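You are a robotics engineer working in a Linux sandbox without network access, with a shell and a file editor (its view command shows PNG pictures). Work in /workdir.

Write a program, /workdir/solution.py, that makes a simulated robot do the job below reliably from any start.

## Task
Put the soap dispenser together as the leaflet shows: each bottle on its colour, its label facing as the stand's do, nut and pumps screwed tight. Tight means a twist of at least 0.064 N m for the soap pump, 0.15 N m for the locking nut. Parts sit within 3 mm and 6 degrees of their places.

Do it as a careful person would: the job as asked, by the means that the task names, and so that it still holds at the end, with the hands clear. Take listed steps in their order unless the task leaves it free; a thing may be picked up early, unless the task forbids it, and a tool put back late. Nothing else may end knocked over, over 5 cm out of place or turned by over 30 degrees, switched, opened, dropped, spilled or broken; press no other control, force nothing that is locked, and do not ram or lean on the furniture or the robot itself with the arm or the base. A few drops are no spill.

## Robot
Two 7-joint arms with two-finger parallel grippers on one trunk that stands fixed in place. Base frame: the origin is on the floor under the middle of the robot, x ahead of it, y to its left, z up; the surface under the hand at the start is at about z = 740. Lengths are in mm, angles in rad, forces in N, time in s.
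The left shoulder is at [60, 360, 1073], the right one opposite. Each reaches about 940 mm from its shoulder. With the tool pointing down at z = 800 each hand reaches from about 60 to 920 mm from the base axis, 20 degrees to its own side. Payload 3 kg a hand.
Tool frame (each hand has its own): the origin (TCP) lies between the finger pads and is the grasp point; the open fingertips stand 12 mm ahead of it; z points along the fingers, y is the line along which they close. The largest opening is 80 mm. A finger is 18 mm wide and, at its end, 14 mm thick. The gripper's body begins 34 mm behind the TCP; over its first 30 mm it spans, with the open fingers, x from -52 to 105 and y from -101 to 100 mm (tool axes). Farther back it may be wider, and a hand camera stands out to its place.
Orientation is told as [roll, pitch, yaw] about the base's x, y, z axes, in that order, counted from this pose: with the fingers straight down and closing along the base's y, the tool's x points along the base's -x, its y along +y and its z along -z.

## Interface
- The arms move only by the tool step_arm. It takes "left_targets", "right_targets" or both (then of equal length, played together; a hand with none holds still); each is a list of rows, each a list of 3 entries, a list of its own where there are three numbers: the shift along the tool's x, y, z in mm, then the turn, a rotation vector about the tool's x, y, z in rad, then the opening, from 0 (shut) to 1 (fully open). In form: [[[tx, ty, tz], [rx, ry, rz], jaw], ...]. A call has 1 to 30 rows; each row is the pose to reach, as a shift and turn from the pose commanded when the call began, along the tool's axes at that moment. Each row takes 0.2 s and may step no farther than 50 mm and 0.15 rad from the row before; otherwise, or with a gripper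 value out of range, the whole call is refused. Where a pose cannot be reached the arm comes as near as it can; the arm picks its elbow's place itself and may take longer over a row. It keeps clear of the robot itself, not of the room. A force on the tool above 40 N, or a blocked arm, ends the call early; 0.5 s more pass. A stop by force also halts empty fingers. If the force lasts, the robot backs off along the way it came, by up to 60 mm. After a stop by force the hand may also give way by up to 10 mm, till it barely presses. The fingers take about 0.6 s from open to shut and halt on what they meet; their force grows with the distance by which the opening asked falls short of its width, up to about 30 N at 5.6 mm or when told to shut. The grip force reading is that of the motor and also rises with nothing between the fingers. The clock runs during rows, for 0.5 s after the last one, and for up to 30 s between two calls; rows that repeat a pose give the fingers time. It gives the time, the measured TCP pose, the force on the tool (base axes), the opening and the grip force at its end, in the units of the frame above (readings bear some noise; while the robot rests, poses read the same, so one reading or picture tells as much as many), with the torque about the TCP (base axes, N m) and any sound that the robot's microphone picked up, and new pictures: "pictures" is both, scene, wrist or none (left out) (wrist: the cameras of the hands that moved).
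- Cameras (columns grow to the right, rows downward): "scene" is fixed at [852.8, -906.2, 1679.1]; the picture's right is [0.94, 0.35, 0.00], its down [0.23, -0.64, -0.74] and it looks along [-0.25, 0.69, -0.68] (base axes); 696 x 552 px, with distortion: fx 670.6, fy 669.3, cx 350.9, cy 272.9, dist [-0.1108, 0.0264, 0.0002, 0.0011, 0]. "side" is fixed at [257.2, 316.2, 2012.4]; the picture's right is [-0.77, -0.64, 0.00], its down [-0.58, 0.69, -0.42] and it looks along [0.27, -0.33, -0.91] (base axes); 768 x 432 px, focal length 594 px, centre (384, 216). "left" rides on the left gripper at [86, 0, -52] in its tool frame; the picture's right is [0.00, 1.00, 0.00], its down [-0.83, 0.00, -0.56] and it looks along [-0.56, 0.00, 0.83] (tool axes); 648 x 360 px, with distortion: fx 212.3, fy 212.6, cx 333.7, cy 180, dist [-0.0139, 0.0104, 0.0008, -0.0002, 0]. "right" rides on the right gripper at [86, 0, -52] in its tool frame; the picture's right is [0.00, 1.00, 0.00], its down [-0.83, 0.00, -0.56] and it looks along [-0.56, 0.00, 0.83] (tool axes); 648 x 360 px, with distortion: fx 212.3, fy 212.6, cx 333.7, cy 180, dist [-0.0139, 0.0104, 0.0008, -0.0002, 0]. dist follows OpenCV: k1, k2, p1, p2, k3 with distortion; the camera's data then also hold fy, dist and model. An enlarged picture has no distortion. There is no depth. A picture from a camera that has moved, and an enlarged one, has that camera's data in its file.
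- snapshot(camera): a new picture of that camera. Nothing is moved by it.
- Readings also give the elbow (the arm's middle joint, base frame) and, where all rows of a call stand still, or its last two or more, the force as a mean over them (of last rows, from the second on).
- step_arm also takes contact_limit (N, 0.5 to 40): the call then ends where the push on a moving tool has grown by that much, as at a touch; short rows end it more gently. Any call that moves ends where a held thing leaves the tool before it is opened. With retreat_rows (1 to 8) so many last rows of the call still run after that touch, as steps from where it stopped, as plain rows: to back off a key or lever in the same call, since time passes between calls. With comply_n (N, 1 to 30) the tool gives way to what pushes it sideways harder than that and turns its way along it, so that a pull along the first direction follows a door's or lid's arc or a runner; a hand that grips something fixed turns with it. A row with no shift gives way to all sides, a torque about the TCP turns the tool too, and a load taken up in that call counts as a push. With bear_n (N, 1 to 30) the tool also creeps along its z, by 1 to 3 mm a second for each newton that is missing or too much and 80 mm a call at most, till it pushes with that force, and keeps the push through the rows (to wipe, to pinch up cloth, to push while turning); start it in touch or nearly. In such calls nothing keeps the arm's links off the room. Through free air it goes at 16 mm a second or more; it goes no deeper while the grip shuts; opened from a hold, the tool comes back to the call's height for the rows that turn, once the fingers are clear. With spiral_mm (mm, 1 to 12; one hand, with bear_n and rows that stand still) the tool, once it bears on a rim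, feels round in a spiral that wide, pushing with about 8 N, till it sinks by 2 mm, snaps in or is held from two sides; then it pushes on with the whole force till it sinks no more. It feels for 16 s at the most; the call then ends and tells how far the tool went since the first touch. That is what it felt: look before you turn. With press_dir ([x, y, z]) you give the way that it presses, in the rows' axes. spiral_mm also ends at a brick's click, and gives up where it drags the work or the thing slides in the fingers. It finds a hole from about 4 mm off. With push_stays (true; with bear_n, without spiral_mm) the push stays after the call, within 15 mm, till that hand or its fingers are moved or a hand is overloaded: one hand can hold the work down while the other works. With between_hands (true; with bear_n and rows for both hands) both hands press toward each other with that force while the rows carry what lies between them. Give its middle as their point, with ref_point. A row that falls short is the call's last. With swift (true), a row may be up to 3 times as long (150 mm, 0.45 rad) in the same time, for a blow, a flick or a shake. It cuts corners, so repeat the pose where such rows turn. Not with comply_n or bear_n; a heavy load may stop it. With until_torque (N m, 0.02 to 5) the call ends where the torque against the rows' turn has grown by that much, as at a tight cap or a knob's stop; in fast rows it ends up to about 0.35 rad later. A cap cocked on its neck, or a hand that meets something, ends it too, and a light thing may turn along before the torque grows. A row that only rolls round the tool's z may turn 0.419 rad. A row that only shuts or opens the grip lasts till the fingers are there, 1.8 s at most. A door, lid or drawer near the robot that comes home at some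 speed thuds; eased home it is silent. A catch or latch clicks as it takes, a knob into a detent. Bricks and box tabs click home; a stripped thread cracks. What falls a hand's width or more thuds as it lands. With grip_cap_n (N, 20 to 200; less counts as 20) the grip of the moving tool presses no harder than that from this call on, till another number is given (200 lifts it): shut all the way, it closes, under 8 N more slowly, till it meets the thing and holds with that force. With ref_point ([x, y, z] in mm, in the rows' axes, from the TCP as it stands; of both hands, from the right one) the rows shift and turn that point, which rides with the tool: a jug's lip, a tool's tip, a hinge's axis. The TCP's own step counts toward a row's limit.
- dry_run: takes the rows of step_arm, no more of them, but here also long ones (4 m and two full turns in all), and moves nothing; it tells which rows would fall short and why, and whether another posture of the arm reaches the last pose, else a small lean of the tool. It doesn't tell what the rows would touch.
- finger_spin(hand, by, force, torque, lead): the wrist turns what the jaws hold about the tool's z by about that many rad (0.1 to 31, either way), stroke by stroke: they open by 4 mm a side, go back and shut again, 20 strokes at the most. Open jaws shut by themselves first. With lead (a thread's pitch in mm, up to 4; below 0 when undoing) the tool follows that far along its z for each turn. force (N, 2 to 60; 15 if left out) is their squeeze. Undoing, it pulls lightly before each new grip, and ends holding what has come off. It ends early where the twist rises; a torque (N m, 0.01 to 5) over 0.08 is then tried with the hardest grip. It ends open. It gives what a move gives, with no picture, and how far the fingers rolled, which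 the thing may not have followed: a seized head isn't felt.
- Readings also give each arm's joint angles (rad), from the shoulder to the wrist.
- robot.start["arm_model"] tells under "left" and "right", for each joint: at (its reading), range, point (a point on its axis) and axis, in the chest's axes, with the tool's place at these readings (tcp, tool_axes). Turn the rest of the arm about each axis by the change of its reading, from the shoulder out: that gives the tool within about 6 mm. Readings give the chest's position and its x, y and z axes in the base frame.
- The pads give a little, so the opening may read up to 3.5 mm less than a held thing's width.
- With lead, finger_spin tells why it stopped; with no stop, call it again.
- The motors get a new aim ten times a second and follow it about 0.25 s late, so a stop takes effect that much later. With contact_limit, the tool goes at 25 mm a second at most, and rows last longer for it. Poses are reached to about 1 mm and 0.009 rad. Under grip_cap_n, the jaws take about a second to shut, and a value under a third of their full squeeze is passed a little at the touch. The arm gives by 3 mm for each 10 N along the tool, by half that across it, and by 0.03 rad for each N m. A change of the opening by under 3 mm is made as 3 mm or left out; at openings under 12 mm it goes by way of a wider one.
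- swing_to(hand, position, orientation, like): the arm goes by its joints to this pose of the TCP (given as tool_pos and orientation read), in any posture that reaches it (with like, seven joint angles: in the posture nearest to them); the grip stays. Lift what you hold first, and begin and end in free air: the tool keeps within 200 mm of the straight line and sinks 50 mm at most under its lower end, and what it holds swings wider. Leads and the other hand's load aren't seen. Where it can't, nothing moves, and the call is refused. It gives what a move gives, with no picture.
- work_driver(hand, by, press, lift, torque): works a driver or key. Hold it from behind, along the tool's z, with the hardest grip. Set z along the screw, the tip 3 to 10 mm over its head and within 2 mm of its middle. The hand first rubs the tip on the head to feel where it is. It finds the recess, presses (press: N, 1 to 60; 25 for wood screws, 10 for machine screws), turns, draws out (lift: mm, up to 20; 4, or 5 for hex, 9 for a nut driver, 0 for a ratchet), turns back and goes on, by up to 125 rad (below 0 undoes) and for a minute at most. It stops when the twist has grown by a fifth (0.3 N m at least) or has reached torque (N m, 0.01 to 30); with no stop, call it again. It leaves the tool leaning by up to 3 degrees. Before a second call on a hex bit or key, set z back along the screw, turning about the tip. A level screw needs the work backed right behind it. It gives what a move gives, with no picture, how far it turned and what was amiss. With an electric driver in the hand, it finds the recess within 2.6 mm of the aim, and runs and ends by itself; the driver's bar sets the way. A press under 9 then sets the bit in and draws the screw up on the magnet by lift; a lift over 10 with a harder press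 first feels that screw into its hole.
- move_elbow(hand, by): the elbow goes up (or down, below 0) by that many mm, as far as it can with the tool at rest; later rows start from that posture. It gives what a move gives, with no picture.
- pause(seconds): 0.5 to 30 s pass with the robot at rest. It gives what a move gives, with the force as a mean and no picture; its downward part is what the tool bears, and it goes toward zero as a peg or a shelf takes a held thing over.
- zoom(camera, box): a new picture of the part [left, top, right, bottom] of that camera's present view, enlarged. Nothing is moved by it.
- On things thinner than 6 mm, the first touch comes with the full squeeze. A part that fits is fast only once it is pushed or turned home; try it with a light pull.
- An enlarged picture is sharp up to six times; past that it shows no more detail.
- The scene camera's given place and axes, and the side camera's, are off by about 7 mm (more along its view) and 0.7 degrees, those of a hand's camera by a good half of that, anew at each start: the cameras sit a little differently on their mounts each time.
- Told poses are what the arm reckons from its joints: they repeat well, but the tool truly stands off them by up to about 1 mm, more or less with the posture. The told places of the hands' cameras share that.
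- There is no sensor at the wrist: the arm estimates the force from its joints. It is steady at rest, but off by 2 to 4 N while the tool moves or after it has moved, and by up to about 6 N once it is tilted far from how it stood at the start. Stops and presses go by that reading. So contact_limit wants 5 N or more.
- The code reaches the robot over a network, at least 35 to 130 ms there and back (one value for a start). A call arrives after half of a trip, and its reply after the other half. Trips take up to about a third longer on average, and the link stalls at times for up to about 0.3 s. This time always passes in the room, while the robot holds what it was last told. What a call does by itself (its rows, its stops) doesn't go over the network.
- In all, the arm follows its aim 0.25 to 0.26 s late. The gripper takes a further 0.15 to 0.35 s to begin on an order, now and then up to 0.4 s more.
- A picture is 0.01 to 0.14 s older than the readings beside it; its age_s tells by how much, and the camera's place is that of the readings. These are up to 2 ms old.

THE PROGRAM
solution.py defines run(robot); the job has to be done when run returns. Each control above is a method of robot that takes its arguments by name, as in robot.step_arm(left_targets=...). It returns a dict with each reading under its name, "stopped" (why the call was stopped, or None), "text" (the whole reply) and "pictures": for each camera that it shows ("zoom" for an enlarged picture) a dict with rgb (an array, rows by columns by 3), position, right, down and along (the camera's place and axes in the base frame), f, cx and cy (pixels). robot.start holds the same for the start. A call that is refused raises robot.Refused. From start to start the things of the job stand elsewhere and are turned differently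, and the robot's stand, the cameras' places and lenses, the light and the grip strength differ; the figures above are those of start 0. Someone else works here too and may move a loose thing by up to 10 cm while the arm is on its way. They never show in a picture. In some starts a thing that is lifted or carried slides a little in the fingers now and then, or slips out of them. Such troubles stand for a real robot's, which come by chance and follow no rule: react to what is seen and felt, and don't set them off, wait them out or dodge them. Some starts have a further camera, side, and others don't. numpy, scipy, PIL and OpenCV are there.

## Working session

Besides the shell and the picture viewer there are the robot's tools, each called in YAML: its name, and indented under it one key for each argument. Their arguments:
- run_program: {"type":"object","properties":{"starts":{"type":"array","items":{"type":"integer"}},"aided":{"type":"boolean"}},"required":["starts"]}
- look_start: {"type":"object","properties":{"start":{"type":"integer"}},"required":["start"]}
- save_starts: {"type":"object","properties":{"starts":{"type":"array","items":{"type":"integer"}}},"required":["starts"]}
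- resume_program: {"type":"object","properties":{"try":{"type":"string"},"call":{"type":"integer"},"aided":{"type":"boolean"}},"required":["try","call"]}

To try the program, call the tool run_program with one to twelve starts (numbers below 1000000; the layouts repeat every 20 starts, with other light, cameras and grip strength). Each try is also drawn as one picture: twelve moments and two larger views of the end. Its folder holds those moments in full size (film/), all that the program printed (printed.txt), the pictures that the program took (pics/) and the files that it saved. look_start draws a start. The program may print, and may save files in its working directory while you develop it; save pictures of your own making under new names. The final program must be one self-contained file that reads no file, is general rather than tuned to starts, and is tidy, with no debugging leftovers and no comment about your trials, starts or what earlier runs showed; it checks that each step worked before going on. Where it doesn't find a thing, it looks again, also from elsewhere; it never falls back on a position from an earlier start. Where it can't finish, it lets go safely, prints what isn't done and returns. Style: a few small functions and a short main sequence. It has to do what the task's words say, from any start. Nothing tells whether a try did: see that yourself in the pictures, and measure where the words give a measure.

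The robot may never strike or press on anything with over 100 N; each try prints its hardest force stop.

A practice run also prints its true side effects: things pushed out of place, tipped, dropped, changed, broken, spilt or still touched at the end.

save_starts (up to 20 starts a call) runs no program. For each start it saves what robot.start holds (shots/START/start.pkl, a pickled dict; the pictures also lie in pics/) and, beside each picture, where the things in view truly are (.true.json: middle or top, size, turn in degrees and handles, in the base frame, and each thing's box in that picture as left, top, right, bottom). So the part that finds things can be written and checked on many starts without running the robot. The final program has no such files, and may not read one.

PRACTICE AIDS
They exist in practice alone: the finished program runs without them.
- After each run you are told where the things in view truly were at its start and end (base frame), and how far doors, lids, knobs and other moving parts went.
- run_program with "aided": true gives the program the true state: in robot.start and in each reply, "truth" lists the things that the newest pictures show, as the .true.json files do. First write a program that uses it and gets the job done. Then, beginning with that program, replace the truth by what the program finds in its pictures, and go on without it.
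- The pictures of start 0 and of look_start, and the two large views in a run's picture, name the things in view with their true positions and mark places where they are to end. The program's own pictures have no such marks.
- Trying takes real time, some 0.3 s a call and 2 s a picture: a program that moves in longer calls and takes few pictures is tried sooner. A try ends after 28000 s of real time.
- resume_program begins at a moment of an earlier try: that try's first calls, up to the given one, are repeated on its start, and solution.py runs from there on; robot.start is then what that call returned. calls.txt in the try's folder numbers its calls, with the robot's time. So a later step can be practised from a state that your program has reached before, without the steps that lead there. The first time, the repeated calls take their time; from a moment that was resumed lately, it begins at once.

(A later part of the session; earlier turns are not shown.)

```bash
cd /workdir && cat src/c_vision.py src/d_arm.py
```

```text
# ---------------------------------------------------------------- seeing

def ramp(value, no, yes):
    return np.clip(2 * (value - no) / (yes - no) - 1, -1, 1)


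def disc(size):
    return cv2.getStructuringElement(cv2.MORPH_ELLIPSE, (size, size))


def blot(grey):
    """How much darker a patch is than what lies round it on all sides."""
    grey = cv2.morphologyEx(np.minimum(grey, -0.4), cv2.MORPH_OPEN, disc(5))
    lines = np.ones((1, 61)), np.ones((61, 1)), np.eye(43), np.eye(43)[::-1]
    return np.sort([cv2.morphologyEx(grey, cv2.MORPH_CLOSE, np.uint8(line)) for line in lines], 0)[:2].mean(0) - grey


def told_pose(picture):
    return pose(picture["position"], turn_of(np.c_[picture["right"], picture["down"], picture["along"]]))


class View:
    """An enlarged picture from a hand's camera."""

    def __init__(self, picture, arm, wide):
        self.rgb, self.arm, self.hand, self.wide = picture["rgb"], arm, arm.bodies(), wide
        self.f, self.centre = picture["f"], np.array([picture["cx"], picture["cy"]]) - 0.5
        self.told, self.tool = told_pose(picture), arm.T

    @property
    def T(self):
        return self.told @ self.arm.mount

    def project(self, local):
        return self.f * local[..., :2] / np.maximum(local[..., 2:], 1) + self.centre

    def shows(self, pixels):
        inside = (pixels > 1) & (pixels < np.array(self.rgb.shape[1::-1]) - 2)
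        return inside[..., 0] & inside[..., 1]

    def sees(self, points, bodies):
        eye = self.T[:3, 3]
        seen = self.shows(self.project(carry(inverse(self.T), points)))
        if seen.any():
            seen[seen] = first_hit(eye, points[seen] - eye, [*bodies, *self.hand]) > 1
        return seen

    def colours(self, points, bodies):
        pixels = self.project(carry(inverse(self.T), points[self.sees(points, bodies)]))
        return self.rgb[tuple(np.round(pixels).astype(int).T[::-1])].astype(float)

    @cached_property
    def likeness(self):
        """For each look, how much each pixel has it, from -1 to 1. The pale table top serves as white."""
        rgb = cv2.GaussianBlur(self.rgb.astype(np.float32), (0, 0), 0.8) + 1
        palest = rgb.min(2)
        low, high = np.percentile(palest, (65, 92))
        rgb /= np.median(rgb[(palest >= low) & (palest <= high)], axis=0)
        hue, strength, value = cv2.split(cv2.cvtColor(rgb, cv2.COLOR_RGB2HSV))
        grey = np.log(rgb.mean(2))

        def tinted(first, last, least):
            return np.minimum(ramp(np.minimum(hue - first, last - hue), -3, 3), ramp(strength, least - 0.08, least + 0.08))

        looks = {colour: tinted(*bounds) for colour, bounds in HUES.items()}
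        streak = np.minimum(ramp(cv2.morphologyEx(grey, cv2.MORPH_TOPHAT, disc(9)), 0.03, 0.2), ramp(strength, 0.36, 0.26))
        looks.update(
            paint=np.max(list(looks.values()), 0), wood=tinted(20, 40, 0.35), plain=ramp(strength, 0.25, 0.08),
            brass=cv2.morphologyEx(tinted(33, 55, 0.35), cv2.MORPH_CLOSE, disc(7)),
            paper=np.minimum(tinted(10, 50, 0.16), ramp(strength, 0.5, 0.4)),
            dark=np.minimum(ramp(blot(grey), 0, 0.45), ramp(strength, 0.55, 0.4)),
            streak=cv2.dilate(np.minimum(streak, ramp(value, 0.3, 0.6)), disc(3)),
            edge=ramp(cv2.morphologyEx(grey, cv2.MORPH_GRADIENT, disc(5)), 0.05, 0.3))
        return {look: cv2.GaussianBlur(image, (0, 0), 1).astype(np.float16) for look, image in looks.items()}

    def depths(self, bodies):
        """The depth of the known bodies at every fourth pixel; what lies beyond them all is left out."""
        rows, columns = (np.arange(2, size, 4) for size in self.rgb.shape[:2])
        rays = (grid(columns, rows, self.f) - (*self.centre, 0)) / self.f @ self.T[:3, :3].T
        depths = first_hit(self.T[:3, 3], rays, [*bodies, *self.hand], 0.5).reshape(len(columns), -1).T
        return np.nan_to_num(depths, posinf=0) if bodies else depths

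    def edges_near(self, pixels, across, spread, shading):
        """How far across each contour point an edge lies, and how sure that is."""
        stride = max(0.5, spread / 4)
        steps = stride * np.arange(-14, 15)
        (left, top), (right, bottom) = np.maximum(0, [pixels.min(0) - 18 * stride, pixels.max(0) + 18 * stride]).astype(int)
        image = cv2.GaussianBlur(np.sqrt(np.float32(self.rgb[top:bottom, left:right])), (0, 0), max(0.7, stride))
        lines = pixels[:, None] - (left, top) + steps[:, None] * across[:, None]
        beside = (1 + stride) * across[:, None, ::-1] * (1, -1)
        profile = sum(cv2.remap(image, np.float32(lines + k * beside), None, cv2.INTER_LINEAR, None, cv2.BORDER_REPLICATE)
                      for k in (-1, 0, 1)) / 3
        change = profile[:, 4:] - profile[:, :-4]
        grey = change.mean(2, keepdims=True)
        energy = length(2 * (change - grey) + shading * grey) ** 2
        peak = (energy[:, 1:-1] >= energy[:, 2:]) & (energy[:, 1:-1] > energy[:, :-2])
        strength = peak * (energy / (energy + 4))[:, 1:-1] * np.exp(-0.5 * (steps[3:-3] / spread) ** 2)
        total = strength.sum(1)
        return strength @ steps[3:-3] / (total + 1e-9), total / (total + 0.15)


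def align(shape, views, placed, slack, spreads, others=()):
    """Least-squares values, each within about its slack, that lay the shape's edges on the pictures' edges.

    placed(values, view) gives the poses of the shape and the camera. Also tells the share of edges that show.
    """
    values, share = np.zeros(len(slack)), 0
    for spread in spreads:
        normal, pull, found = np.diag(1 / np.square(slack)), -values / np.square(slack), []
        for view in views:
            T, camera = np.broadcast_arrays(*placed(values + 1e-4 * np.eye(len(slack) + 1)[:, 1:], view))
            relative, eye = inverse(camera) @ T, camera[0, :3, 3]
            points, tangents = shape.contour(point(inverse(T[0]), eye))
            seen = view.sees(carry(view.T @ relative[0], points), [(view.T @ relative[0], shape.solids), *others])
            if seen.sum() < 8:
                continue
            local = carry(relative, points[seen])
            pixels = view.project(local)
            across = unit(view.project(local[0] + 0.1 * tangents[seen] @ relative[0, :3, :3].T) - pixels[0])[:, ::-1] * (1, -1)
            sigma = max(1.0, spread * view.f / np.median(local[0, :, 2]))
            offset, sure = view.edges_near(pixels[0], across, sigma, shape.shading)
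            slope = ((pixels[1:] - pixels[0]) * across).sum(2) / 1e-4
            normal += slope * sure @ slope.T / sigma ** 2
            pull += slope * sure @ offset / sigma ** 2
            found.extend(sure)
        values += np.linalg.solve(normal, pull)
        share = sum(found) / (len(found) + 10)
    return values, share


def calibrate(stand, views, arms, play, spread):
    """Fit the stand's place and each camera's place on its mount, within that play at the tool, to all pictures at once."""
    def mount(values, arm):
        own = values[..., 6 * arms.index(arm) + 6:]
        return nudged(arm.mount, own[..., :6], inverse(arm.camera @ arm.mount)[:3, 3])

    def placed(values, view):
        return nudged(stand, values[..., :6]), view.told @ mount(values, view.arm)

    slack = [5, 5, 0.02, 1e-5, 1e-5, 0.03] + [play, play, play, 0.01, 0.01, 0.01] * len(arms)
    values, share = align(WORKPLACE, views, placed, slack, np.geomspace(spread, 0.4, 8 + spread))
    for arm in arms:
        arm.mount = mount(values, arm)
    return nudged(stand, values[:6]), share


def zero_on_pads(arm, views):
    """Shift a camera on its mount so that the pads of its open hand show where they are."""
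    step, _ = align(PADS, views, lambda step, view: (view.tool, view.T @ pose(step)), (3, 3, 3), np.geomspace(3, 0.2, 10))
    arm.mount = arm.mount @ pose(step)


def fit(shape, T, views, others, slack=(5, 5, 5, 0.2, 0.2, 0.2), spreads=(3, 2, 2, 1.4, 1, 0.7, 0.5, 0.4)):
    """The pose near T that suits the pictures best, and the share of the edges that show there."""
    views = [view for view in views if view.sees(carry(T, shape.rims[0]), []).any()]
    values, share = align(shape, views, lambda step, view: (nudged(T, step, shape.middle), view.T), slack, spreads, others)
    return nudged(T, values, shape.middle), share


def shown(shape, T, views, others, spread=0.4):
    """The share of a shape's edges that show where this pose puts them."""
    return fit(shape, T, views, others, [1e-3] * 6, [spread])[1]


def by_mark(shape, T, views, others):
    """Of the poses with the same outline, the one whose mark shows best, and by how much it beats the next."""
    mark, scores = shape.mark, []
    for turned in T @ mark.turns:
        total, count = 0, 0.3
        for view in views:
            squarely = unit(point(inverse(turned), view.T[:3, 3]) - mark.points.mean(0)) @ mark.facing
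            if squarely > 0.2:
                inner, outer = (mark.tone(view.colours(carry(turned, points), others)) for points in (mark.points, mark.around))
                if len(inner) > 0.4 * len(mark.points) and len(outer) > 2:
                    contrast, weight = np.median(inner) - np.percentile(outer, 75), squarely * (0.3 if view.wide else 1)
                    total, count = total + weight * ramp(contrast, 0, mark.contrast), count + weight
        scores.append(total / count)
    return T @ mark.turns[np.argmax(scores)], np.diff(np.sort(scores))[-1]


def by_nozzle(T, views, others):
    """A pump's pose, spun to where the edges of its nozzle show best."""
    views = [view for view in views if view.sees(carry(T, outline(rod(18, 111, 111))[0]), others).any()]
    shares = np.array([shown(NOZZLE, turned, views, others, 0.6) for turned in T @ NOZZLE.rests])
    best = NOZZLE.rests[shares.argmax()]
    offsets = turn_of(inverse(best) @ NOZZLE.rests)[:, 2]
    return T @ best @ spun(Z, np.average(offsets, weights=(abs(offsets) < 0.25) * (shares ** 8 + 1e-12)))


def orient(shape, T, views, others):
    if shape is PUMP:
        return by_nozzle(T, views, others), 1
    return by_mark(shape, T, views, others) if shape.mark else (T, 1)


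class Evidence:
    """What several views say about the look of points that no known body hides."""

    def __init__(self, views, bodies):
        self.bodies = bodies
        self.sights = [(view, inverse(view.T), view.depths(bodies)) for view in views if view.wide]

    def at(self, look, points):
        total, count, listed = 0, 0, points.reshape(-1, 3)
        for view, T, depths in self.sights:
            local = carry(T, listed)
            pixels = view.project(local)
            seen = view.shows(pixels)
            column, row = (pixels.T * seen + 0.5).astype(int)
            seen &= local[:, 2] < depths[row // 4, column // 4]
            total, count = total + seen * view.likeness[look][row, column].astype(np.float32), count + seen
        total[count == 0] = -3 * (distance(listed[count == 0], self.bodies) < 0)
        return (total / (count + 1.5)).reshape(points.shape[:-1])

    def of(self, shape, T):
        return np.mean([self.at(look, carry(T, points)).mean(-1) for look, points in shape.looks.items()], 0)


def apart(points, scores, gap, count):
    """Indices of the best points, none within gap of a better one."""
    order, chosen = np.argsort(-scores)[:20000], []
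    while len(order) and len(chosen) < count:
        chosen.append(order[0])
        order = order[length(points[order] - points[order[0]]) > gap]
    return chosen


def guesses(shape, evidence, spots, count=4):
    """The likeliest distinct poses of a shape whose middle is at one of the spots, by random hill climbing."""
    random = np.random.default_rng(0)
    spots = spots[apart(spots, evidence.at(next(iter(shape.looks)), spots), 7, 400 if shape.flat else 120)]
    T = (pose(spots)[:, None] @ shape.rests @ pose(np.negative(shape.middle))).reshape(-1, 4, 4)
    ends = np.vstack(list(shape.looks.values()))[[0, -1]]
    turn = 1 / length(ends - shape.middle).max()
    scale = np.array([1, 1, 0, 0, 0, turn] if shape.flat else [1, 1, 1, 1.5 * turn, 1.5 * turn, 1.5 * turn])
    score = evidence.of(shape, T)
    for keep, stride in ((60, 6), (30, 4), (16, 2.5), (8, 1.5), (count, 0.8)):
        T = T[apart(carry(T, ends).reshape(-1, 6), score, 22, keep)]
        for _ in range(5):
            steps = random.normal(0, stride, (len(T), 16, 6)) * scale * np.linspace(0, 1, 16)[:, None]
            trials = nudged(T[:, None], steps, shape.middle)
            scores = evidence.of(shape, trials)
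            T, score = trials[range(len(T)), scores.argmax(1)], scores.max(1)
    return T[np.argsort(-score)]


def find(shape, views, spots, others, last):
    """The best pose of a shape among the spots or at its last pose, and a score from -1 to 1."""
    evidence = Evidence(views, others)
    slack = (5, 5, 1, 0.003, 0.003, 0.1) if shape.flat else (3, 3, 3, 0.3, 0.3, 0.3)

    def best(poses):
        fits = [fit(shape, T, views, others, slack) for T in poses if T is not None]
        return max(((T, (evidence.of(shape, T) + 2 * share - 1) / 2) for T, share in fits), key=lambda found: found[1])

    T, score = best([*guesses(shape, evidence, spots), last])
    return best(pose(point(T, NUT.middle)) @ NUT.rests @ pose(np.negative(NUT.middle))) if shape is NUT else (T, score)


# ---------------------------------------------------------------- kinematics

class Chain:
    """Forward and inverse kinematics of one arm, for batches of postures."""

    def __init__(self, model, chest):
        self.zero = np.array(model["at"])
        self.low, self.high = np.array(model["range"]).T
        self.points = carry(chest, np.array(model["point"] + [model["tcp"]]))
        self.axes = unit(np.array(model["axis"])) @ chest[:3, :3].T
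        self.tool = chest[:3, :3] @ Rotation.from_matrix(np.array(model["tool_axes"]).T).as_matrix()

    def forward(self, q):
        """The tool's poses, and the joints' points and axes."""
        R, at = np.tile(np.eye(3), (len(q), 1, 1)), np.tile(self.points[0], (len(q), 1))
        points, axes = [], []
        for axis, link, angle in zip(self.axes, np.diff(self.points, axis=0), (q - self.zero).T[..., None, None]):
            points.append(at)
            axes.append(R @ axis)
            K = np.cross(np.eye(3), axis)
            R = R @ (np.eye(3) + np.sin(angle) * K + (1 - np.cos(angle)) * (K @ K))
            at = at + R @ link
        T = np.tile(np.eye(4), (len(q), 1, 1))
        T[:, :3, :3], T[:, :3, 3] = R @ self.tool, at
        return T, np.stack(points, 1), np.stack(axes, 1)

    def follow(self, q, goals, steps=8, relax=0.0):
        """The postures that q leads to at the goals, and their room to the joints' ends (below 0: out of reach)."""
        low = np.maximum(self.low, [-9, -9, -9, 0.62, -9, -9, -9])
        high = np.minimum(self.high, [9, 9, 9, 9, 9, 2.6, 9])
        for step in range(steps + 1):
            T, points, axes = self.forward(q)
            turn = np.cross(T[:, :3, :3], goals[:, :3, :3], axis=1).sum(2) / 2
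            facing = (T[:, :3, :3] * goals[:, :3, :3]).sum((1, 2)) > 1
            error = np.c_[(goals[:, :3, 3] - T[:, :3, 3]) / 300, np.where(facing[:, None], turn, unit(turn))]
            if step == steps:
                return q, np.where(length(error) < 0.004, np.minimum(q - low, high - q).min(1), -length(error))
            J = np.concatenate([np.cross(axes, T[:, None, :3, 3] - points) / 300, axes], 2)
            ease = np.exp(3 * (low - q)) - np.exp(3 * (q - high)) - 0.15 * q * [0, 0, 1, 0, 0.3, 0, 0]
            ease *= relax * (step < steps - 4)
            error -= np.einsum("nji,nj->ni", J, ease)
            move = ease + (J @ np.linalg.solve(np.swapaxes(J, 1, 2) @ J + 0.003 * np.eye(6), error[..., None]))[..., 0]
            q = np.clip(q + move / np.maximum(1, abs(move).max(1) / 0.5)[:, None], low, high)

    def solve(self, goals):
        """A roomy, elbow-up posture for each goal."""
        way = goals[:, :3, 3] - 150 * goals[:, :3, 2] - self.points[0]
        bearing, sense = np.arctan2(way[:, 1], way[:, 0]), self.axes[0, 2]
        heading = np.arctan2(-goals[:, 1, 0] - goals[:, 0, 1], goals[:, 1, 1] - goals[:, 0, 0])
        middle = (self.low[6] + self.high[6]) / 2
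        seed = np.tile([0, 0.3, 0, 2.0, 0, 0.9, 0.0], (len(goals), 1))
        seed[:, 0] = sense * bearing
        seed[:, 6] = middle + wrapped(sense * (bearing - heading) - middle)
        q, room = self.follow(seed, goals, 20, 0.5)
        for elbow in (0.9, -0.9):
            cramped = np.flatnonzero(room < 0.3)
            other, more = self.follow(seed[cramped] + [elbow, 0.3, -elbow, 0, 0, 0, 0], goals[cramped], 20, 0.5)
            better = more > room[cramped]
            q[cramped[better]], room[cramped[better]] = other[better], more[better]
        return q, room

    def wound(self, q):
        """How far the wrist stands clockwise of the middle of its range."""
        return (q[..., 6] - (self.low[6] + self.high[6]) / 2) * (self.axes[6] @ self.tool[:, 2])

    def forearm(self, q):
        """Points from the elbow to the wrist."""
        points = self.forward(q)[1]
        return np.linspace(points[:, 3], points[:, 4], 6, axis=1)
```

```bash
cd /workdir && cat src/e_plan.py src/f_robot.py
```

```text
# ---------------------------------------------------------------- planning

TABLE = 740
CLEAR = TABLE + 195     # a height above everything but the leaflet
BLOCKED = 100           # what a pose costs at least if it touches something or is out of reach
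LEEWAY = np.array([5, 9, 3, 0.14, 0.17, 0.14])      # how far the open hand may stand off a grip


def balls(prisms, small=2.0, step=7):
    """Balls (x, y, z, radius) that line prisms."""
    found = []
    for x, y, z0, z1, a, b, r in prisms:
        half = np.array([a, b, (z1 - z0) / 2])
        radius = min(max(r, small), half.min())
        cells = grid(*(np.linspace(-1, 1, int(np.ceil(2 * h / max(step, radius))) + 1) for h in half - radius))
        centres = cells[abs(cells).max(1) == 1] * (half - radius) + (x, y, (z0 + z1) / 2)
        found.append(np.c_[centres, np.full(len(centres), radius)])
    return np.vstack(found)


FINGER_BALLS = balls(fingers(0), 1, 9)
HAND_BALLS = np.r_[FINGER_BALLS, balls([block(20, 101, -42, -34)], 4, 11), balls(HAND[1:3], 3, 14),
                   balls([HAND[0], *HAND[3:]], 20)]


def hand_balls(T, opening, load=None):
    """The centres and radii of the balls of a hand and its load (in the tool's frame), for a batch of poses."""
    own = HAND_BALLS
    if load:
        extra = balls(load[1], 4, 14)
        own = np.r_[own, np.c_[carry(load[0], extra[:, :3]), extra[:, 3]]]
    side = np.sign(own[:, 1]) * (np.arange(len(own)) < len(FINGER_BALLS))
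    return carry(T, own[:, :3] + np.multiply.outer(opening, np.outer(side / 2, Y))), own[:, 3]


def risk(centres, radii, bodies, rises=(0,)):
    """A cost for each set of balls that grows as they near bodies, there or on their way straight up."""
    cost, (x, y, z) = np.zeros(len(centres)), np.float32(np.moveaxis(centres, -1, 0)).copy()
    reach = np.float32(radii + 15)
    for T, prisms in bodies:
        corners = carry(T, np.vstack([grid((u - a, u + a), (v - b, v + b), ends) for u, v, *ends, a, b, _ in prisms]))
        low, high, gap = corners.min(0), corners.max(0), np.full(len(centres), 15.0)
        sets, near = np.nonzero((x > low[0] - reach) & (x < high[0] + reach) & (y > low[1] - reach) & (y < high[1] + reach)
                                & (z < high[2] + reach) & (cost < 4 * BLOCKED)[:, None])
        for rise in rises:
            gaps = distance(centres[sets, near] + rise * Z, [(T, prisms)]) - radii[near]
            np.minimum.at(gap, sets, gaps)
            sets, near = sets[gap[sets] > -8], near[gap[sets] > -8]
        cost += (3 if prisms is GROUND else 10) * (1 / gap.clip(1) - 1 / 15) + (gap < 1) * (BLOCKED + 20 * (1 - gap))
    return cost


def hand_risk(T, opening, bodies):
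    opening, cost = np.broadcast_to(opening, len(T)), np.full(len(T), np.inf)
    downward = np.flatnonzero(T[:, 2, 2] < -0.25)
    for some in np.array_split(downward, len(downward) // 400 + 1):
        cost[some] = risk(*hand_balls(T[some], opening[some]), bodies, (0, 10, 22, 40, 70)) + 2 * (1 + T[some, 2, 2])
    return cost


def posture_cost(arm, q, room, bodies):
    """What speaks against postures: joints near their ends, or a forearm near something."""
    cramp = np.where(room > 0.1, 0.6 / room.clip(0.1), BLOCKED + 10 + 3000 * (-room).clip(0))
    return cramp + risk(arm.chain.forearm(q), np.full(6, 75), bodies)


def reaching(arm, T, cost, bodies, count=150):
    """The costs of the cheapest tool poses with those of the arm's postures added, and these postures."""
    chosen = np.argsort(cost)[:min(count, (cost < 4 * BLOCKED).sum())]
    total, q = np.full(len(T), np.inf), np.zeros((len(T), 7))
    q[chosen], room = arm.chain.solve(T[chosen])
    total[chosen] = cost[chosen] + posture_cost(arm, q[chosen], room, bodies)
    return total, q


@dataclass
class Grip:
    T: np.ndarray       # the tool's pose in the part's frame
    width: float
    cost: float
    firm: bool          # whether it holds the part truly enough to fit it
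    skew: float = 0     # how far the shutting fingers are to turn the part
    off: np.ndarray = field(default_factory=lambda: np.zeros(6))    # how the open hand stands off T
    spare: float = 9    # how much wider than needed it opens

    @property
    def opening(self):
        return self.width + self.spare + 2 * abs(self.off[1])

    @property
    def taking(self):
        return self.T @ pose(self.off[:3], self.off[3:] + self.skew * Z) if self.skew or self.off.any() else self.T

    def holding(self, taking):
        """The tool's pose in the part's frame once the shutting fingers have drawn the part straight."""
        off = inverse(self.T) @ taking
        return self.T @ pose(off[:3, 3] * (1, 0, 1), turn_of(off) * Y)


def side_grips(height, width, back, spins, tilts, cost=0.0, firm=True, roll=0, skew=0):
    """Grips across a part's axis, with the tool tilted away from that axis."""
    tools = pose(height * Z) @ attitudes(spins, np.add(tilts, 180), roll) @ pose(-back * Z)
    return [Grip(T, width, cost, firm, np.radians(skew)) for T in tools]


def grips(shape, T):
    """All the ways to hold a part that has this pose."""
    up = T[2, :3]
    level = ROUND + np.degrees(np.arctan2(up[1], up[0]))
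    slant = np.outer((-1, 1), (8, 20, 35, 45, 55, 65, 75, 90, 105, 115, 125, 135)).ravel()
    if shape is BAR:
        return [Grip(pose(y * Y) @ grip.T, 51.5, abs(y) / 10, True, off=np.r_[aside * Y, 0, 0, 0])
                for y in (0, -31, 31, -85, 85) for aside in (-9, 0, 9) for grip in side_grips(15.5, 0, 0, (90, 270), 0)]
    if shape is NUT:
        steep = np.r_[0, slant[abs(slant) < 60]]
        if abs(up[2]) < 0.5:
            return side_grips(7.5, 24, 7.5, level, slant, 2) + [
                grip for width, roll in ((28, 0), (24, 90)) for skew in (0, -30, 30) for grip in
                side_grips(7.5, width, 7.5, level, (-120, -90, -60, 60, 90, 120), 4 + abs(skew) / 8, False, roll, skew)]
        return (side_grips(7.5, 24, 7.5, level, 0) + side_grips(7.5, 24, 7.5, level, slant, 2)
                + side_grips(12, 24, 7.5, level, steep, 3) + side_grips(3, 24, 7.5, level, steep + 180, 3))
    if shape is PUMP:
        collar = side_grips(85, 30, 4.5, level, 0) + side_grips(85, 30, 4.5, level, slant, 1)
        if up[2] > 0.7:
            return collar
        lengthwise = [grip for skew in (0, -15, 15, -28, 28) for grip in
                      side_grips(95.5, 41 + abs(skew) / 4, 16.5, level, (-90, 90), 3 + abs(skew) / 5, False, 90, skew)]
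        tube = [grip for height in (63, 46, 28, 10) for skew in (0, -25, 25) for grip in
                side_grips(height, 5 + abs(skew) / 3, 8, level[::12], slant, 8 + abs(skew) / 6 - height / 20, False, 0, skew)]
        return collar + lengthwise + tube
    return (side_grips(90, 42, 4, ROUND[::6], 0) + side_grips(113, 22, 3, level, 0, 5)
            + [grip for height in (90, 78, 50, 20, 6) for grip in side_grips(height, 42, 4, ROUND[::6], slant, 2 + abs(height - 78) / 20)])


def taking_costs(part, options, bodies, arms):
    """For each arm, what it costs to take the part by each of the grips, and its postures there."""
    tools = part.T @ [grip.taking for grip in options]
    cost = hand_risk(tools, [grip.opening for grip in options], [*bodies, part.body]) + 4 * abs(tools[:, 2, 1])
    cost += [grip.cost + 2 * np.square(grip.off / LEEWAY).sum() for grip in options]
    for failed in part.failures:
        cost += 10 * np.exp(-np.square((tools - failed) / (0.6, 0.6, 0.6, 15)).sum((1, 2)))
    return map(np.array, zip(*(reaching(arm, tools, cost, bodies) for arm in arms)))


def eased(part, options, bodies, arms):
    """Grips that are a little off the best of these, so as to get at a part in a tight spot."""
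    random = np.random.default_rng(len(part.failures))

    def varied(grip, stride):
        step = random.normal(0, stride, 7)
        return replace(grip, off=np.clip(grip.off + step[:6] * LEEWAY, -LEEWAY, LEEWAY), spare=np.clip(grip.spare + 6 * step[6], 3, 14))

    families = [[grip] for grip in options]
    for keep, stride in ((24, 0.5), (18, 0.4), (12, 0.3), (8, 0.2), (6, 0.15), (4, 0.1), (4, 0)):
        cost, _ = taking_costs(part, sum(families, []), bodies, arms)
        cost = cost.min(0).reshape(len(families), -1)
        options = [families[i][cost[i].argmin()] for i in np.argsort(cost.min(1))[:keep]]
        families = [[varied(grip, size) for size in np.linspace(0, 1.4 * stride, 360 // keep)] for grip in options]
    return options


@dataclass
class Move:
    arm: "Arm"
    grip: Grip
    goal: np.ndarray        # where the part is to stand
    postures: tuple         # the arm's, as it takes the part and as it sets it down
    cost: float


def access(part, bodies, arms):
    """What it costs at least to take a part, up to the cost of a blocked grip."""
    return min(next(taking_costs(part, grips(part.shape, part.T), bodies, arms)).min(), BLOCKED)


def plan_move(part, goals, bodies, arms, fitting):
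    """The cheapest way to take a part and set it at one of the goals, or None."""
    options = [grip for grip in grips(part.shape, part.T)
               if (grip.firm or not fitting) and (goals[:, 2, :3] @ grip.T[:3, 2]).min(initial=0) < -0.25]
    if not options:
        return None
    costs, starts = taking_costs(part, options, bodies, arms)
    if costs.min() > 16 and not fitting:
        options = eased(part, options, bodies, arms)
        costs, starts = taking_costs(part, options, bodies, arms)
    chosen = np.argsort(costs.min(0))[:np.clip((costs.min(0) < BLOCKED).sum(), 1, 1500 // len(goals))]
    which, where = grid(chosen, range(len(goals))).astype(int).T
    tools = np.vstack([goals @ options[i].holding(options[i].taking) for i in chosen])
    setting = hand_risk(tools, [options[i].width + 9 for i in which], bodies)
    moves = []
    for arm, cost, start in zip(arms, costs, starts):
        total, end = reaching(arm, tools, cost[which] + setting, bodies)
        total += 0.3 * abs(start[which] - arm.joints).max(1) + 0.3 * abs(start[which] - end).max(1)
        best = total.argmin()
        moves.append(Move(arm, options[which[best]], goals[where[best]], (start[which[best]], end[best]), total[best]))
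    return min((move for move in moves if move.cost < BLOCKED), key=lambda move: move.cost, default=None)


def resting_places(part, board, bodies, tilt):
    """Poses at free spots of the table where a part may be set down with its axis at that angle from the vertical."""
    axis = part.T[:3, 2]
    tipping = spun(unit(np.cross(Z, axis + 1e-3 * X)), tilt - np.arccos(axis[2].clip(-1, 1)))
    attitude = tipping @ pose(turn=turn_of(part.T)) @ pose(np.negative(part.shape.middle))
    spots = np.r_[grid((-280, -260, -240), np.arange(-440, 441, 20), 0), grid(np.arange(-220, 0, 20), (-440, -400, 400, 440), 0)]
    spots = carry(board, spots) * (1, 1, 0) + (TABLE - carry(attitude, part.shape.hull)[:, 2].min()) * Z
    others = [body for body in bodies if body[1] is not GROUND]
    liking = distance(spots, others).clip(0, 160) - abs(spots[:, 0] - 520) / 8 - abs(spots[:, 1] - part.T[1, 3]) / 12
    places = (pose(spots[apart(spots, liking, 110, 4)])[:, None] @ attitudes(ROUND[::2]) @ attitude).reshape(-1, 4, 4)
    hulls = carry(places, part.shape.hull)
    return places[(distance(hulls, others).min(1) > 30) & (distance(hulls, [(board, GROUND[1:])]).min(1) > 20)]


def way_up(arm, T, q, bodies):
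    """The pose and posture by which the arm best comes to T from the clear height, or leaves it."""
    centres, radii = arm.balls(T)
    shifts = grid((0, -35, -70), (0, -45, 45), max(0, CLEAR - (centres[:, 2] - radii).min()))
    q, room = arm.chain.follow(np.tile(q, (len(shifts), 1)), pose(shifts) @ T, 14)
    cost = posture_cost(arm, q, room, bodies) + length(shifts[:, :2]) / 12
    cost += np.max([risk(*arm.balls(pose(share * shifts) @ T), bodies) for share in (0.2, 0.4, 0.6, 0.8, 1)], 0)
    return pose(shifts[cost.argmin()]) @ T, q[cost.argmin()]


def detour(arm, end, bodies):
    """No posture if the straight swing from the arm's posture to the end is clear, else one to swing through."""
    def cost(*postures):
        q = np.vstack([np.linspace(a, b, 4 + int(6 * abs(b - a).max()))[1:] for a, b in zip(postures, postures[1:])])[:-1]
        tools = arm.chain.forward(q)[0]
        centres, radii = arm.balls(tools)
        sag = tools[[0, -1], 2, 3].min() - tools[:, 2, 3]
        return (risk(centres, radii + 8, bodies) + risk(arm.chain.forearm(q), np.full(6, 75), bodies) + sag.clip(0) / 5).max()

    if cost(arm.joints, end) < 5:
        return []
    middle = (arm.joints + end) / 2
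    shifts = grid((0, -80, -160), 0, (50, 120, 200))
    vias, _ = arm.chain.follow(np.tile(middle, (len(shifts), 1)), pose(shifts) @ arm.chain.forward(middle[None])[0])
    return [vias[np.argmin([cost(arm.joints, via, end) for via in vias] + length(shifts) / 100)]]


# ---------------------------------------------------------------- an arm

DOWN = spun(Y, np.pi)


class Mishap(Exception):
    """A step didn't go as it should."""


class Arm:
    def __init__(self, robot, readings, name):
        self.robot, self.readings, self.name, self.side = robot, readings, name, 1 if name == "left" else -1
        chest = pose(readings["chest position"], turn_of(np.transpose(readings["chest axes"])))
        self.chain, self.lens = Chain(readings["arm_model"][name], chest), readings["pictures"][name]
        self.camera = inverse(self.T) @ told_pose(self.lens)
        self.mount = pose()     # how the camera truly stands off its told place
        self.aim, self.opening = self.T, 80     # as last asked for
        self.load = None        # what it holds: the pose in the tool's frame, and the prisms
        self.park = pose((330, 560 * self.side, 1080), -0.5 * self.side * Z) @ DOWN

    def read(self, name):
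        return np.array(self.readings[f"{self.name}_{name}"], float)

    @property
    def T(self):
        return pose(self.read("tool_pos"), Rotation.from_euler("xyz", self.read("orientation")).as_rotvec()) @ DOWN

    @property
    def joints(self):
        return self.read("joint angles")

    @property
    def width(self):
        return float(self.read("grip_width"))

    @property
    def twist(self):
        return self.read("torque")[2]

    @property
    def wound(self):
        return self.chain.wound(self.joints)

    def bodies(self):
        return [(self.T, HAND + fingers(self.width))]

    def balls(self, T):
        return hand_balls(T, self.width, self.load)

    def call(self, control, **arguments):
        try:
            reply = getattr(self.robot, control)(**arguments)
        except self.robot.Refused as refusal:
            raise Mishap(f"the {self.name} arm refused: {refusal}") from refusal
        self.readings.update(reply)
        return reply

    def step(self, rows, **options):
        """Play rows of shift, turn and opening; tells why they stopped early, if they did."""
        rows = [[np.float64(shift).tolist(), np.float64(turn).tolist(), min(float(opening) / 80, 1)] for shift, turn, opening in rows]
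        stopped = self.call("step_arm", **{f"{self.name}_targets": rows}, **options)["stopped"]
        self.aim = self.aim @ pose(*rows[-1][:2])
        if stopped or "bear_n" in options or self.short_of(self.aim) and length(self.read("contact_force")) < 5:
            self.aim = self.T
        return stopped

    def short_of(self, T):
        return length(self.T[:3, 3] - T[:3, 3]) > 3 or length(turn_of(inverse(self.T) @ T)) > 0.05

    def play(self, rows):
        if stopped := self.step(rows):
            raise Mishap(stopped)

    def gliding(self, T, stride):
        """Rows that lead straight to T by that many mm each."""
        way = inverse(self.aim) @ T
        shift, turn = way[:3, 3], turn_of(way)
        count = min(int(max(length(shift) / stride, length(turn) / 0.12)) + 1, 30)
        return [(shift * i / count, turn * i / count, self.opening) for i in range(1, count + 1)]

    def rolling(self, angle, advance=0):
        """Rows that roll the tool clockwise about its axis and advance along it."""
        return [(share * advance * Z, share * angle * Z, self.opening) for share in np.linspace(0, 1, int(abs(angle) / 0.41) + 2)[1:]]

    def move(self, T, stride=30):
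        self.play(self.gliding(T, stride))

    def feel(self, T, stride):
        """Go straight toward T as far as the first touch; tells whether there was one."""
        return self.step(self.gliding(T, stride), contact_limit=7)

    def lower(self, T, stride):
        """Feel down to T from straight above it."""
        self.move(pose((self.aim - T)[2, 3] * Z) @ T, 10)
        self.feel(T, stride)

    def swing(self, T, q):
        """Go by the joints; a wide swing is made in halves."""
        middle = (self.joints + q) / 2
        halfway = self.chain.forward(middle[None])[0][0]
        if length((halfway - (self.T + T) / 2)[:3, 3]) > 120:
            self.swing(halfway, middle)
        orientation = Rotation.from_matrix((T @ DOWN)[:3, :3]).as_euler("xyz")
        reply = self.call("swing_to", hand=self.name, position=T[:3, 3].tolist(), orientation=orientation.tolist(), like=q.tolist())
        self.aim = self.T if reply["stopped"] or self.short_of(T) else T
        if reply["stopped"]:
            raise Mishap(reply["stopped"])

    def set_jaws(self, opening, **options):
        self.opening = opening
        self.step([(0 * Z, 0 * Z, opening)], **options)

    def regrip(self, back):
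        """Let go, roll back by that angle and take hold again."""
        wide, rows = self.width + 10, self.rolling(-back)
        self.play([(0 * Z, 0 * Z, wide), *((shift, turn, wide) for shift, turn, _ in rows), rows[-1]])

    def picture(self, low, high, wide=False):
        size = self.lens["rgb"].shape[1::-1]
        box = np.r_[np.clip(low, 0, np.subtract(size, 30)), np.clip(high, 30, size)].astype(int).tolist()
        return View(self.call("zoom", camera=self.name, box=box)["pictures"]["zoom"], self, wide)

    def overview(self, tiled=False):
        """A wide view of what lies under the hand and, if asked, closer views of its quarters."""
        corner, quarter = np.array([self.lens["cx"] - 216, 0]), np.array([216, 120])
        tiles = corner + quarter * grid((0, 1), (0, 1))[:4 * tiled]
        return [self.picture(corner, corner + 2 * quarter, True), *(self.picture(tile, tile + quarter) for tile in tiles)]

    def look_at_pads(self):
        view = self.look(carry(self.T, PADS.hull))
        view.hand = []
        return view

    def look(self, points, margin=12):
        """A view that just takes in the points."""
        local = carry(inverse(self.T @ self.camera @ self.mount), points)
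        pixels = self.lens["f"] * local[:, :2] / local[:, 2:].clip(10) + (self.lens["cx"], self.lens["cy"])
        border = max(margin * self.lens["f"] / np.median(local[:, 2]), 20)
        return self.picture(pixels.min(0) - border, pixels.max(0) + border)
```

```bash
cd /workdir && cat src/g_bench.py
```

```text
# ---------------------------------------------------------------- the bench

BOARD = TABLE + 10.6
STATIONS = ((-280, 60, 410, 0), (-200, 260, 410, 0), (20, 480, 410, -1.57), (40, 170, 410, -2.97), (-10, 110, 300, -1.57))
NEAR = pose(45 * Z)


@dataclass(eq=False)
class Part:
    name: str
    shape: Shape
    heights: tuple          # over the board, at which its middle is looked for
    T: np.ndarray = None    # as last seen
    place: tuple = None     # where it belongs, in the stand's frame
    lost: bool = True
    failures: list = field(default_factory=list)    # the tool's poses in grips that failed

    @property
    def body(self):
        return self.T, self.shape.solids

    @property
    def middle(self):
        return point(self.T, self.shape.middle)

    @property
    def hull(self):
        return carry(self.T, self.shape.hull)

    @property
    def upright(self):
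        """Its pose with any lean taken out."""
        return pose(self.middle, np.arctan2(self.T[1, 0], self.T[0, 0]) * Z) @ pose(np.negative(self.shape.middle))


class Bench:
    """What is known of the things on the table, and how the arms get about between them."""

    def __init__(self, robot):
        readings = dict(robot.start)
        self.arms = [Arm(robot, readings, name) for name in ("left", "right")]
        self.board = pose((680, 0, BOARD))      # the middle of the work area, till the board is found
        self.stand, self.leaflet = Part("stand", STAND, (11,)), Part("leaflet", LEAFLET, (2,))
        self.bottles = [Part(f"{colour} bottle", shape, (10, 21, 39, 50)) for colour, shape in BOTTLES.items()]
        self.bar = Part("locking bar", BAR, (15, 4), place=(0, 0, 98.9))
        self.nut = Part("locking nut", NUT, (-2, 7, 16), place=(0, -118, 114))
        self.pumps = [Part("pump", PUMP, range(7, 100, 9)) for _ in PLACES]
        self.things = [self.stand, self.leaflet, self.bar, *self.bottles, self.nut, *self.pumps]
        self.loose = [*self.bottles, self.bar, self.nut, *self.pumps]     # in the order in which they are fitted

    def bodies(self, *but):
        return [(self.board, GROUND), (self.board, RACK.solids),
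                *(thing.body for thing in self.things if not thing.lost and thing not in but)]

    def seat(self, part):
        return self.stand.T @ pose(part.place)

    def join(self, part):
        """Count a fitted part as a piece of the stand from now on."""
        spin = turn_of(inverse(self.stand.T) @ part.upright) * (part.shape is PUMP)
        self.stand.shape = self.stand.shape.joined(part.shape, pose(part.place, spin * Z))
        self.things.remove(part)
        self.loose.remove(part)

    def travel(self, arm, T, q, *but):
        """Swing the arm to a pose in free air, with the other arm out of the way."""
        other = self.arms[arm is self.arms[0]]
        if T is not arm.park:
            self.park(other)
        if arm.T[2, 3] < CLEAR - 20:
            self.rise(arm, 0, *but)
        for via in detour(arm, q, self.bodies(*but) + other.bodies()):
            arm.swing(arm.chain.forward(via[None])[0][0], via)
        arm.swing(T, q)

    def park(self, arm):
        if length(arm.T[:3, 3] - arm.park[:3, 3]) > 20:
            self.travel(arm, arm.park, arm.chain.solve(arm.park[None])[0][0])

    def hover(self, arm, T, q, *but):
        self.travel(arm, *way_up(arm, T, q, self.bodies(*but)), *but)

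    def rise(self, arm, height, *but):
        if height:
            arm.move(pose(height * Z) @ arm.aim, 15)
        arm.move(way_up(arm, arm.aim, arm.joints, self.bodies(*but))[0])

    def visit(self, arm, eyes, yaws):
        """Bring the camera, with the tool pointing down, to the first of these places that it can; tells if it did."""
        tools = pose(eyes, np.multiply.outer(yaws, Z)) @ DOWN @ pose(-arm.camera[:3, 3])
        cost, q = reaching(arm, tools, hand_risk(tools, arm.width, self.bodies()), self.bodies())
        for i in np.flatnonzero(cost < 6)[:1]:
            self.travel(arm, tools[i], q[i])
            return True
        return False

    def stations(self):
        """Bring the cameras to places all round the table; yields the arm, and whether it is high up."""
        for arm in self.arms:
            for x, y, z, yaw in STATIONS:
                if self.visit(arm, carry(self.board, grid((x, x - 50, x - 100), y * arm.side, z)), yaw * arm.side):
                    yield arm, z > 400

    def look_round(self, centre):
        arm, views = self.arms[int(centre[1] < 0)], []
        for yaw in arm.side * np.array([0.8, -0.45, -1.7, -2.95, -4.2]):
            eyes = centre * (1, 1, 0) + carry(spun(Z, yaw), grid((-200, -140, -80, -30), 0, BOARD + 370))
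            if self.visit(arm, eyes, yaw):
                views += [*arm.overview(), arm.look(centre[None], 130)]
        return views

    def look_from_front(self, part):
        arm = min(self.arms, key=lambda arm: length(arm.T[:3, 3] - part.middle))
        return [arm.look(part.hull)] if self.visit(arm, part.middle + grid(-200, 0, (210, 260)), 0) else []

    def find_board(self):
        for arm, _ in self.stations():
            evidence = Evidence(arm.overview(), [])
            T = guesses(WORKPLACE, evidence, grid(np.arange(400, 950, 4), np.arange(-400, 400, 4), BOARD + 11), 2)[0]
            if evidence.of(WORKPLACE, T) > 0.2:
                return T
        raise Mishap("the stand isn't to be seen")

    def survey(self):
        """Find the stand and set the cameras true by it; gives views of the whole table."""
        self.board, views, pads = self.find_board(), [], []
        for arm, high in self.stations():
            views += arm.overview(tiled=high)
            pads.append(arm.look_at_pads())
        wide = [view for view in views if view.wide]
        T, share = calibrate(self.board, wide, self.arms, 4, 12)
        if share < 0.4:
            raise Mishap("the stand isn't seen clearly")
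        for arm in self.arms:
            zero_on_pads(arm, [view for view in pads if view.arm is arm])
        self.board, _ = calibrate(T, wide, self.arms, 0.01, 2)
        self.stand.T, self.stand.lost = self.board, False
        return views

    def spot(self, thing, views, reach=np.inf):
        """Look for a thing in the views, within reach of where it was; tells whether it is there."""
        step, others = {LEAFLET: 12, BAR: 4, NUT: 7}.get(thing.shape, 9), self.bodies(thing)
        heights = thing.heights if thing.T is None or thing.shape.flat else range(-2, 145, 9)
        spots = carry(self.board, grid(np.arange(120 if thing is self.leaflet else -430, 300, step), np.arange(-600, 600, step), heights))
        if thing.T is not None:
            spots = spots[length((spots - thing.middle)[:, :2]) < reach]
            spots = spots[abs(distance(spots, others) - 30) < 29]
        T, score = find(thing.shape, views, spots, others, thing.T) if len(spots) else (None, -1)
        if score > 0.08:
            thing.T, thing.lost = self.grounded(thing.shape, T), False
        return not thing.lost

    def spot_at_seat(self, thing, views):
        """Tells whether a thing is at its seat, where others hide much of it."""
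        if thing.place:
            T, share = fit(thing.shape, self.seat(thing) @ pose(3 * Z), views, self.bodies(thing))
            if share > thing.shape.crisp + 0.1:
                thing.T, thing.lost = T, False
        return not thing.lost

    def grounded(self, shape, T):
        return pose(-min(0, distance(carry(T, shape.hull), [(self.board, GROUND)]).min()) * Z) @ T

    def turn_right(self, thing, views):
        """Settle which way round a thing stands; tells how sure that is."""
        thing.T, sure = orient(thing.shape, thing.T, views, self.bodies(thing))
        return sure

    def take_stock(self):
        """Find everything and give each part its place; of the pumps, those that are easier to get at come first."""
        views = self.survey()
        for thing in self.things[1:]:
            self.spot(thing, views)
        for thing in [thing for thing in self.loose if not thing.lost and self.turn_right(thing, views) < 0.3]:
            self.search(thing)
        evidence, paint = Evidence(views, []), grid((0, 6, 11), (-8, 0, 8), 11)
        places = max(permutations(PLACES), key=lambda places: sum(
            evidence.at(colour, carry(self.stand.T, paint + y * Y)).sum() for colour, y in zip(HUES, places)))
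        self.loose[-3:] = sorted(self.pumps, key=lambda pump: BLOCKED if pump.lost else access(pump, self.bodies(pump), self.arms))
        for bottle, y, pump, neck in zip(self.bottles, places, self.loose[-3:], PLACES):
            bottle.place, pump.place = (0, y, 10.4), (0, neck, 41.4)

    def search(self, thing):
        """Look for a thing round where it was last seen, then all over the table."""
        thing.lost = True
        views = [] if thing.T is None else self.look_round(thing.middle.clip(None, (np.inf, np.inf, BOARD + 60)))
        if not (views and (self.spot(thing, views, 200) or self.spot_at_seat(thing, views))):
            views = [view for arm, high in self.stations() for view in arm.overview(tiled=high)]
            if not self.spot(thing, views):
                raise Mishap(f"the {thing.name} isn't to be seen")
        self.turn_right(thing, views)

    def refit(self, part, views):
        """Correct a part's pose by the close views that have it in sight; it is lost if the last doesn't show it there."""
        shape, others = part.shape, self.bodies(part)
        views = [view for view in views if view.sees(carry(part.T, shape.rims[0]), others).mean() > 0.2]
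        if views:
            T, share = fit(shape, part.T, views, others, (3, 3, 1.5, 0.06, 0.06, 0.08))
            if part.T[2, 2] > 0.99:
                plumb, plumb_share = fit(shape, part.upright, views, others, (3, 3, 0.2, 1e-4, 1e-4, 0.08))
                T = plumb if plumb_share > share - 0.08 else T
            part.lost = shown(shape, T, views[-1:], others) < shape.crisp
            if part.lost:
                raise Mishap(f"the {part.name} isn't where it was")
            part.T = self.grounded(shape, T)
```

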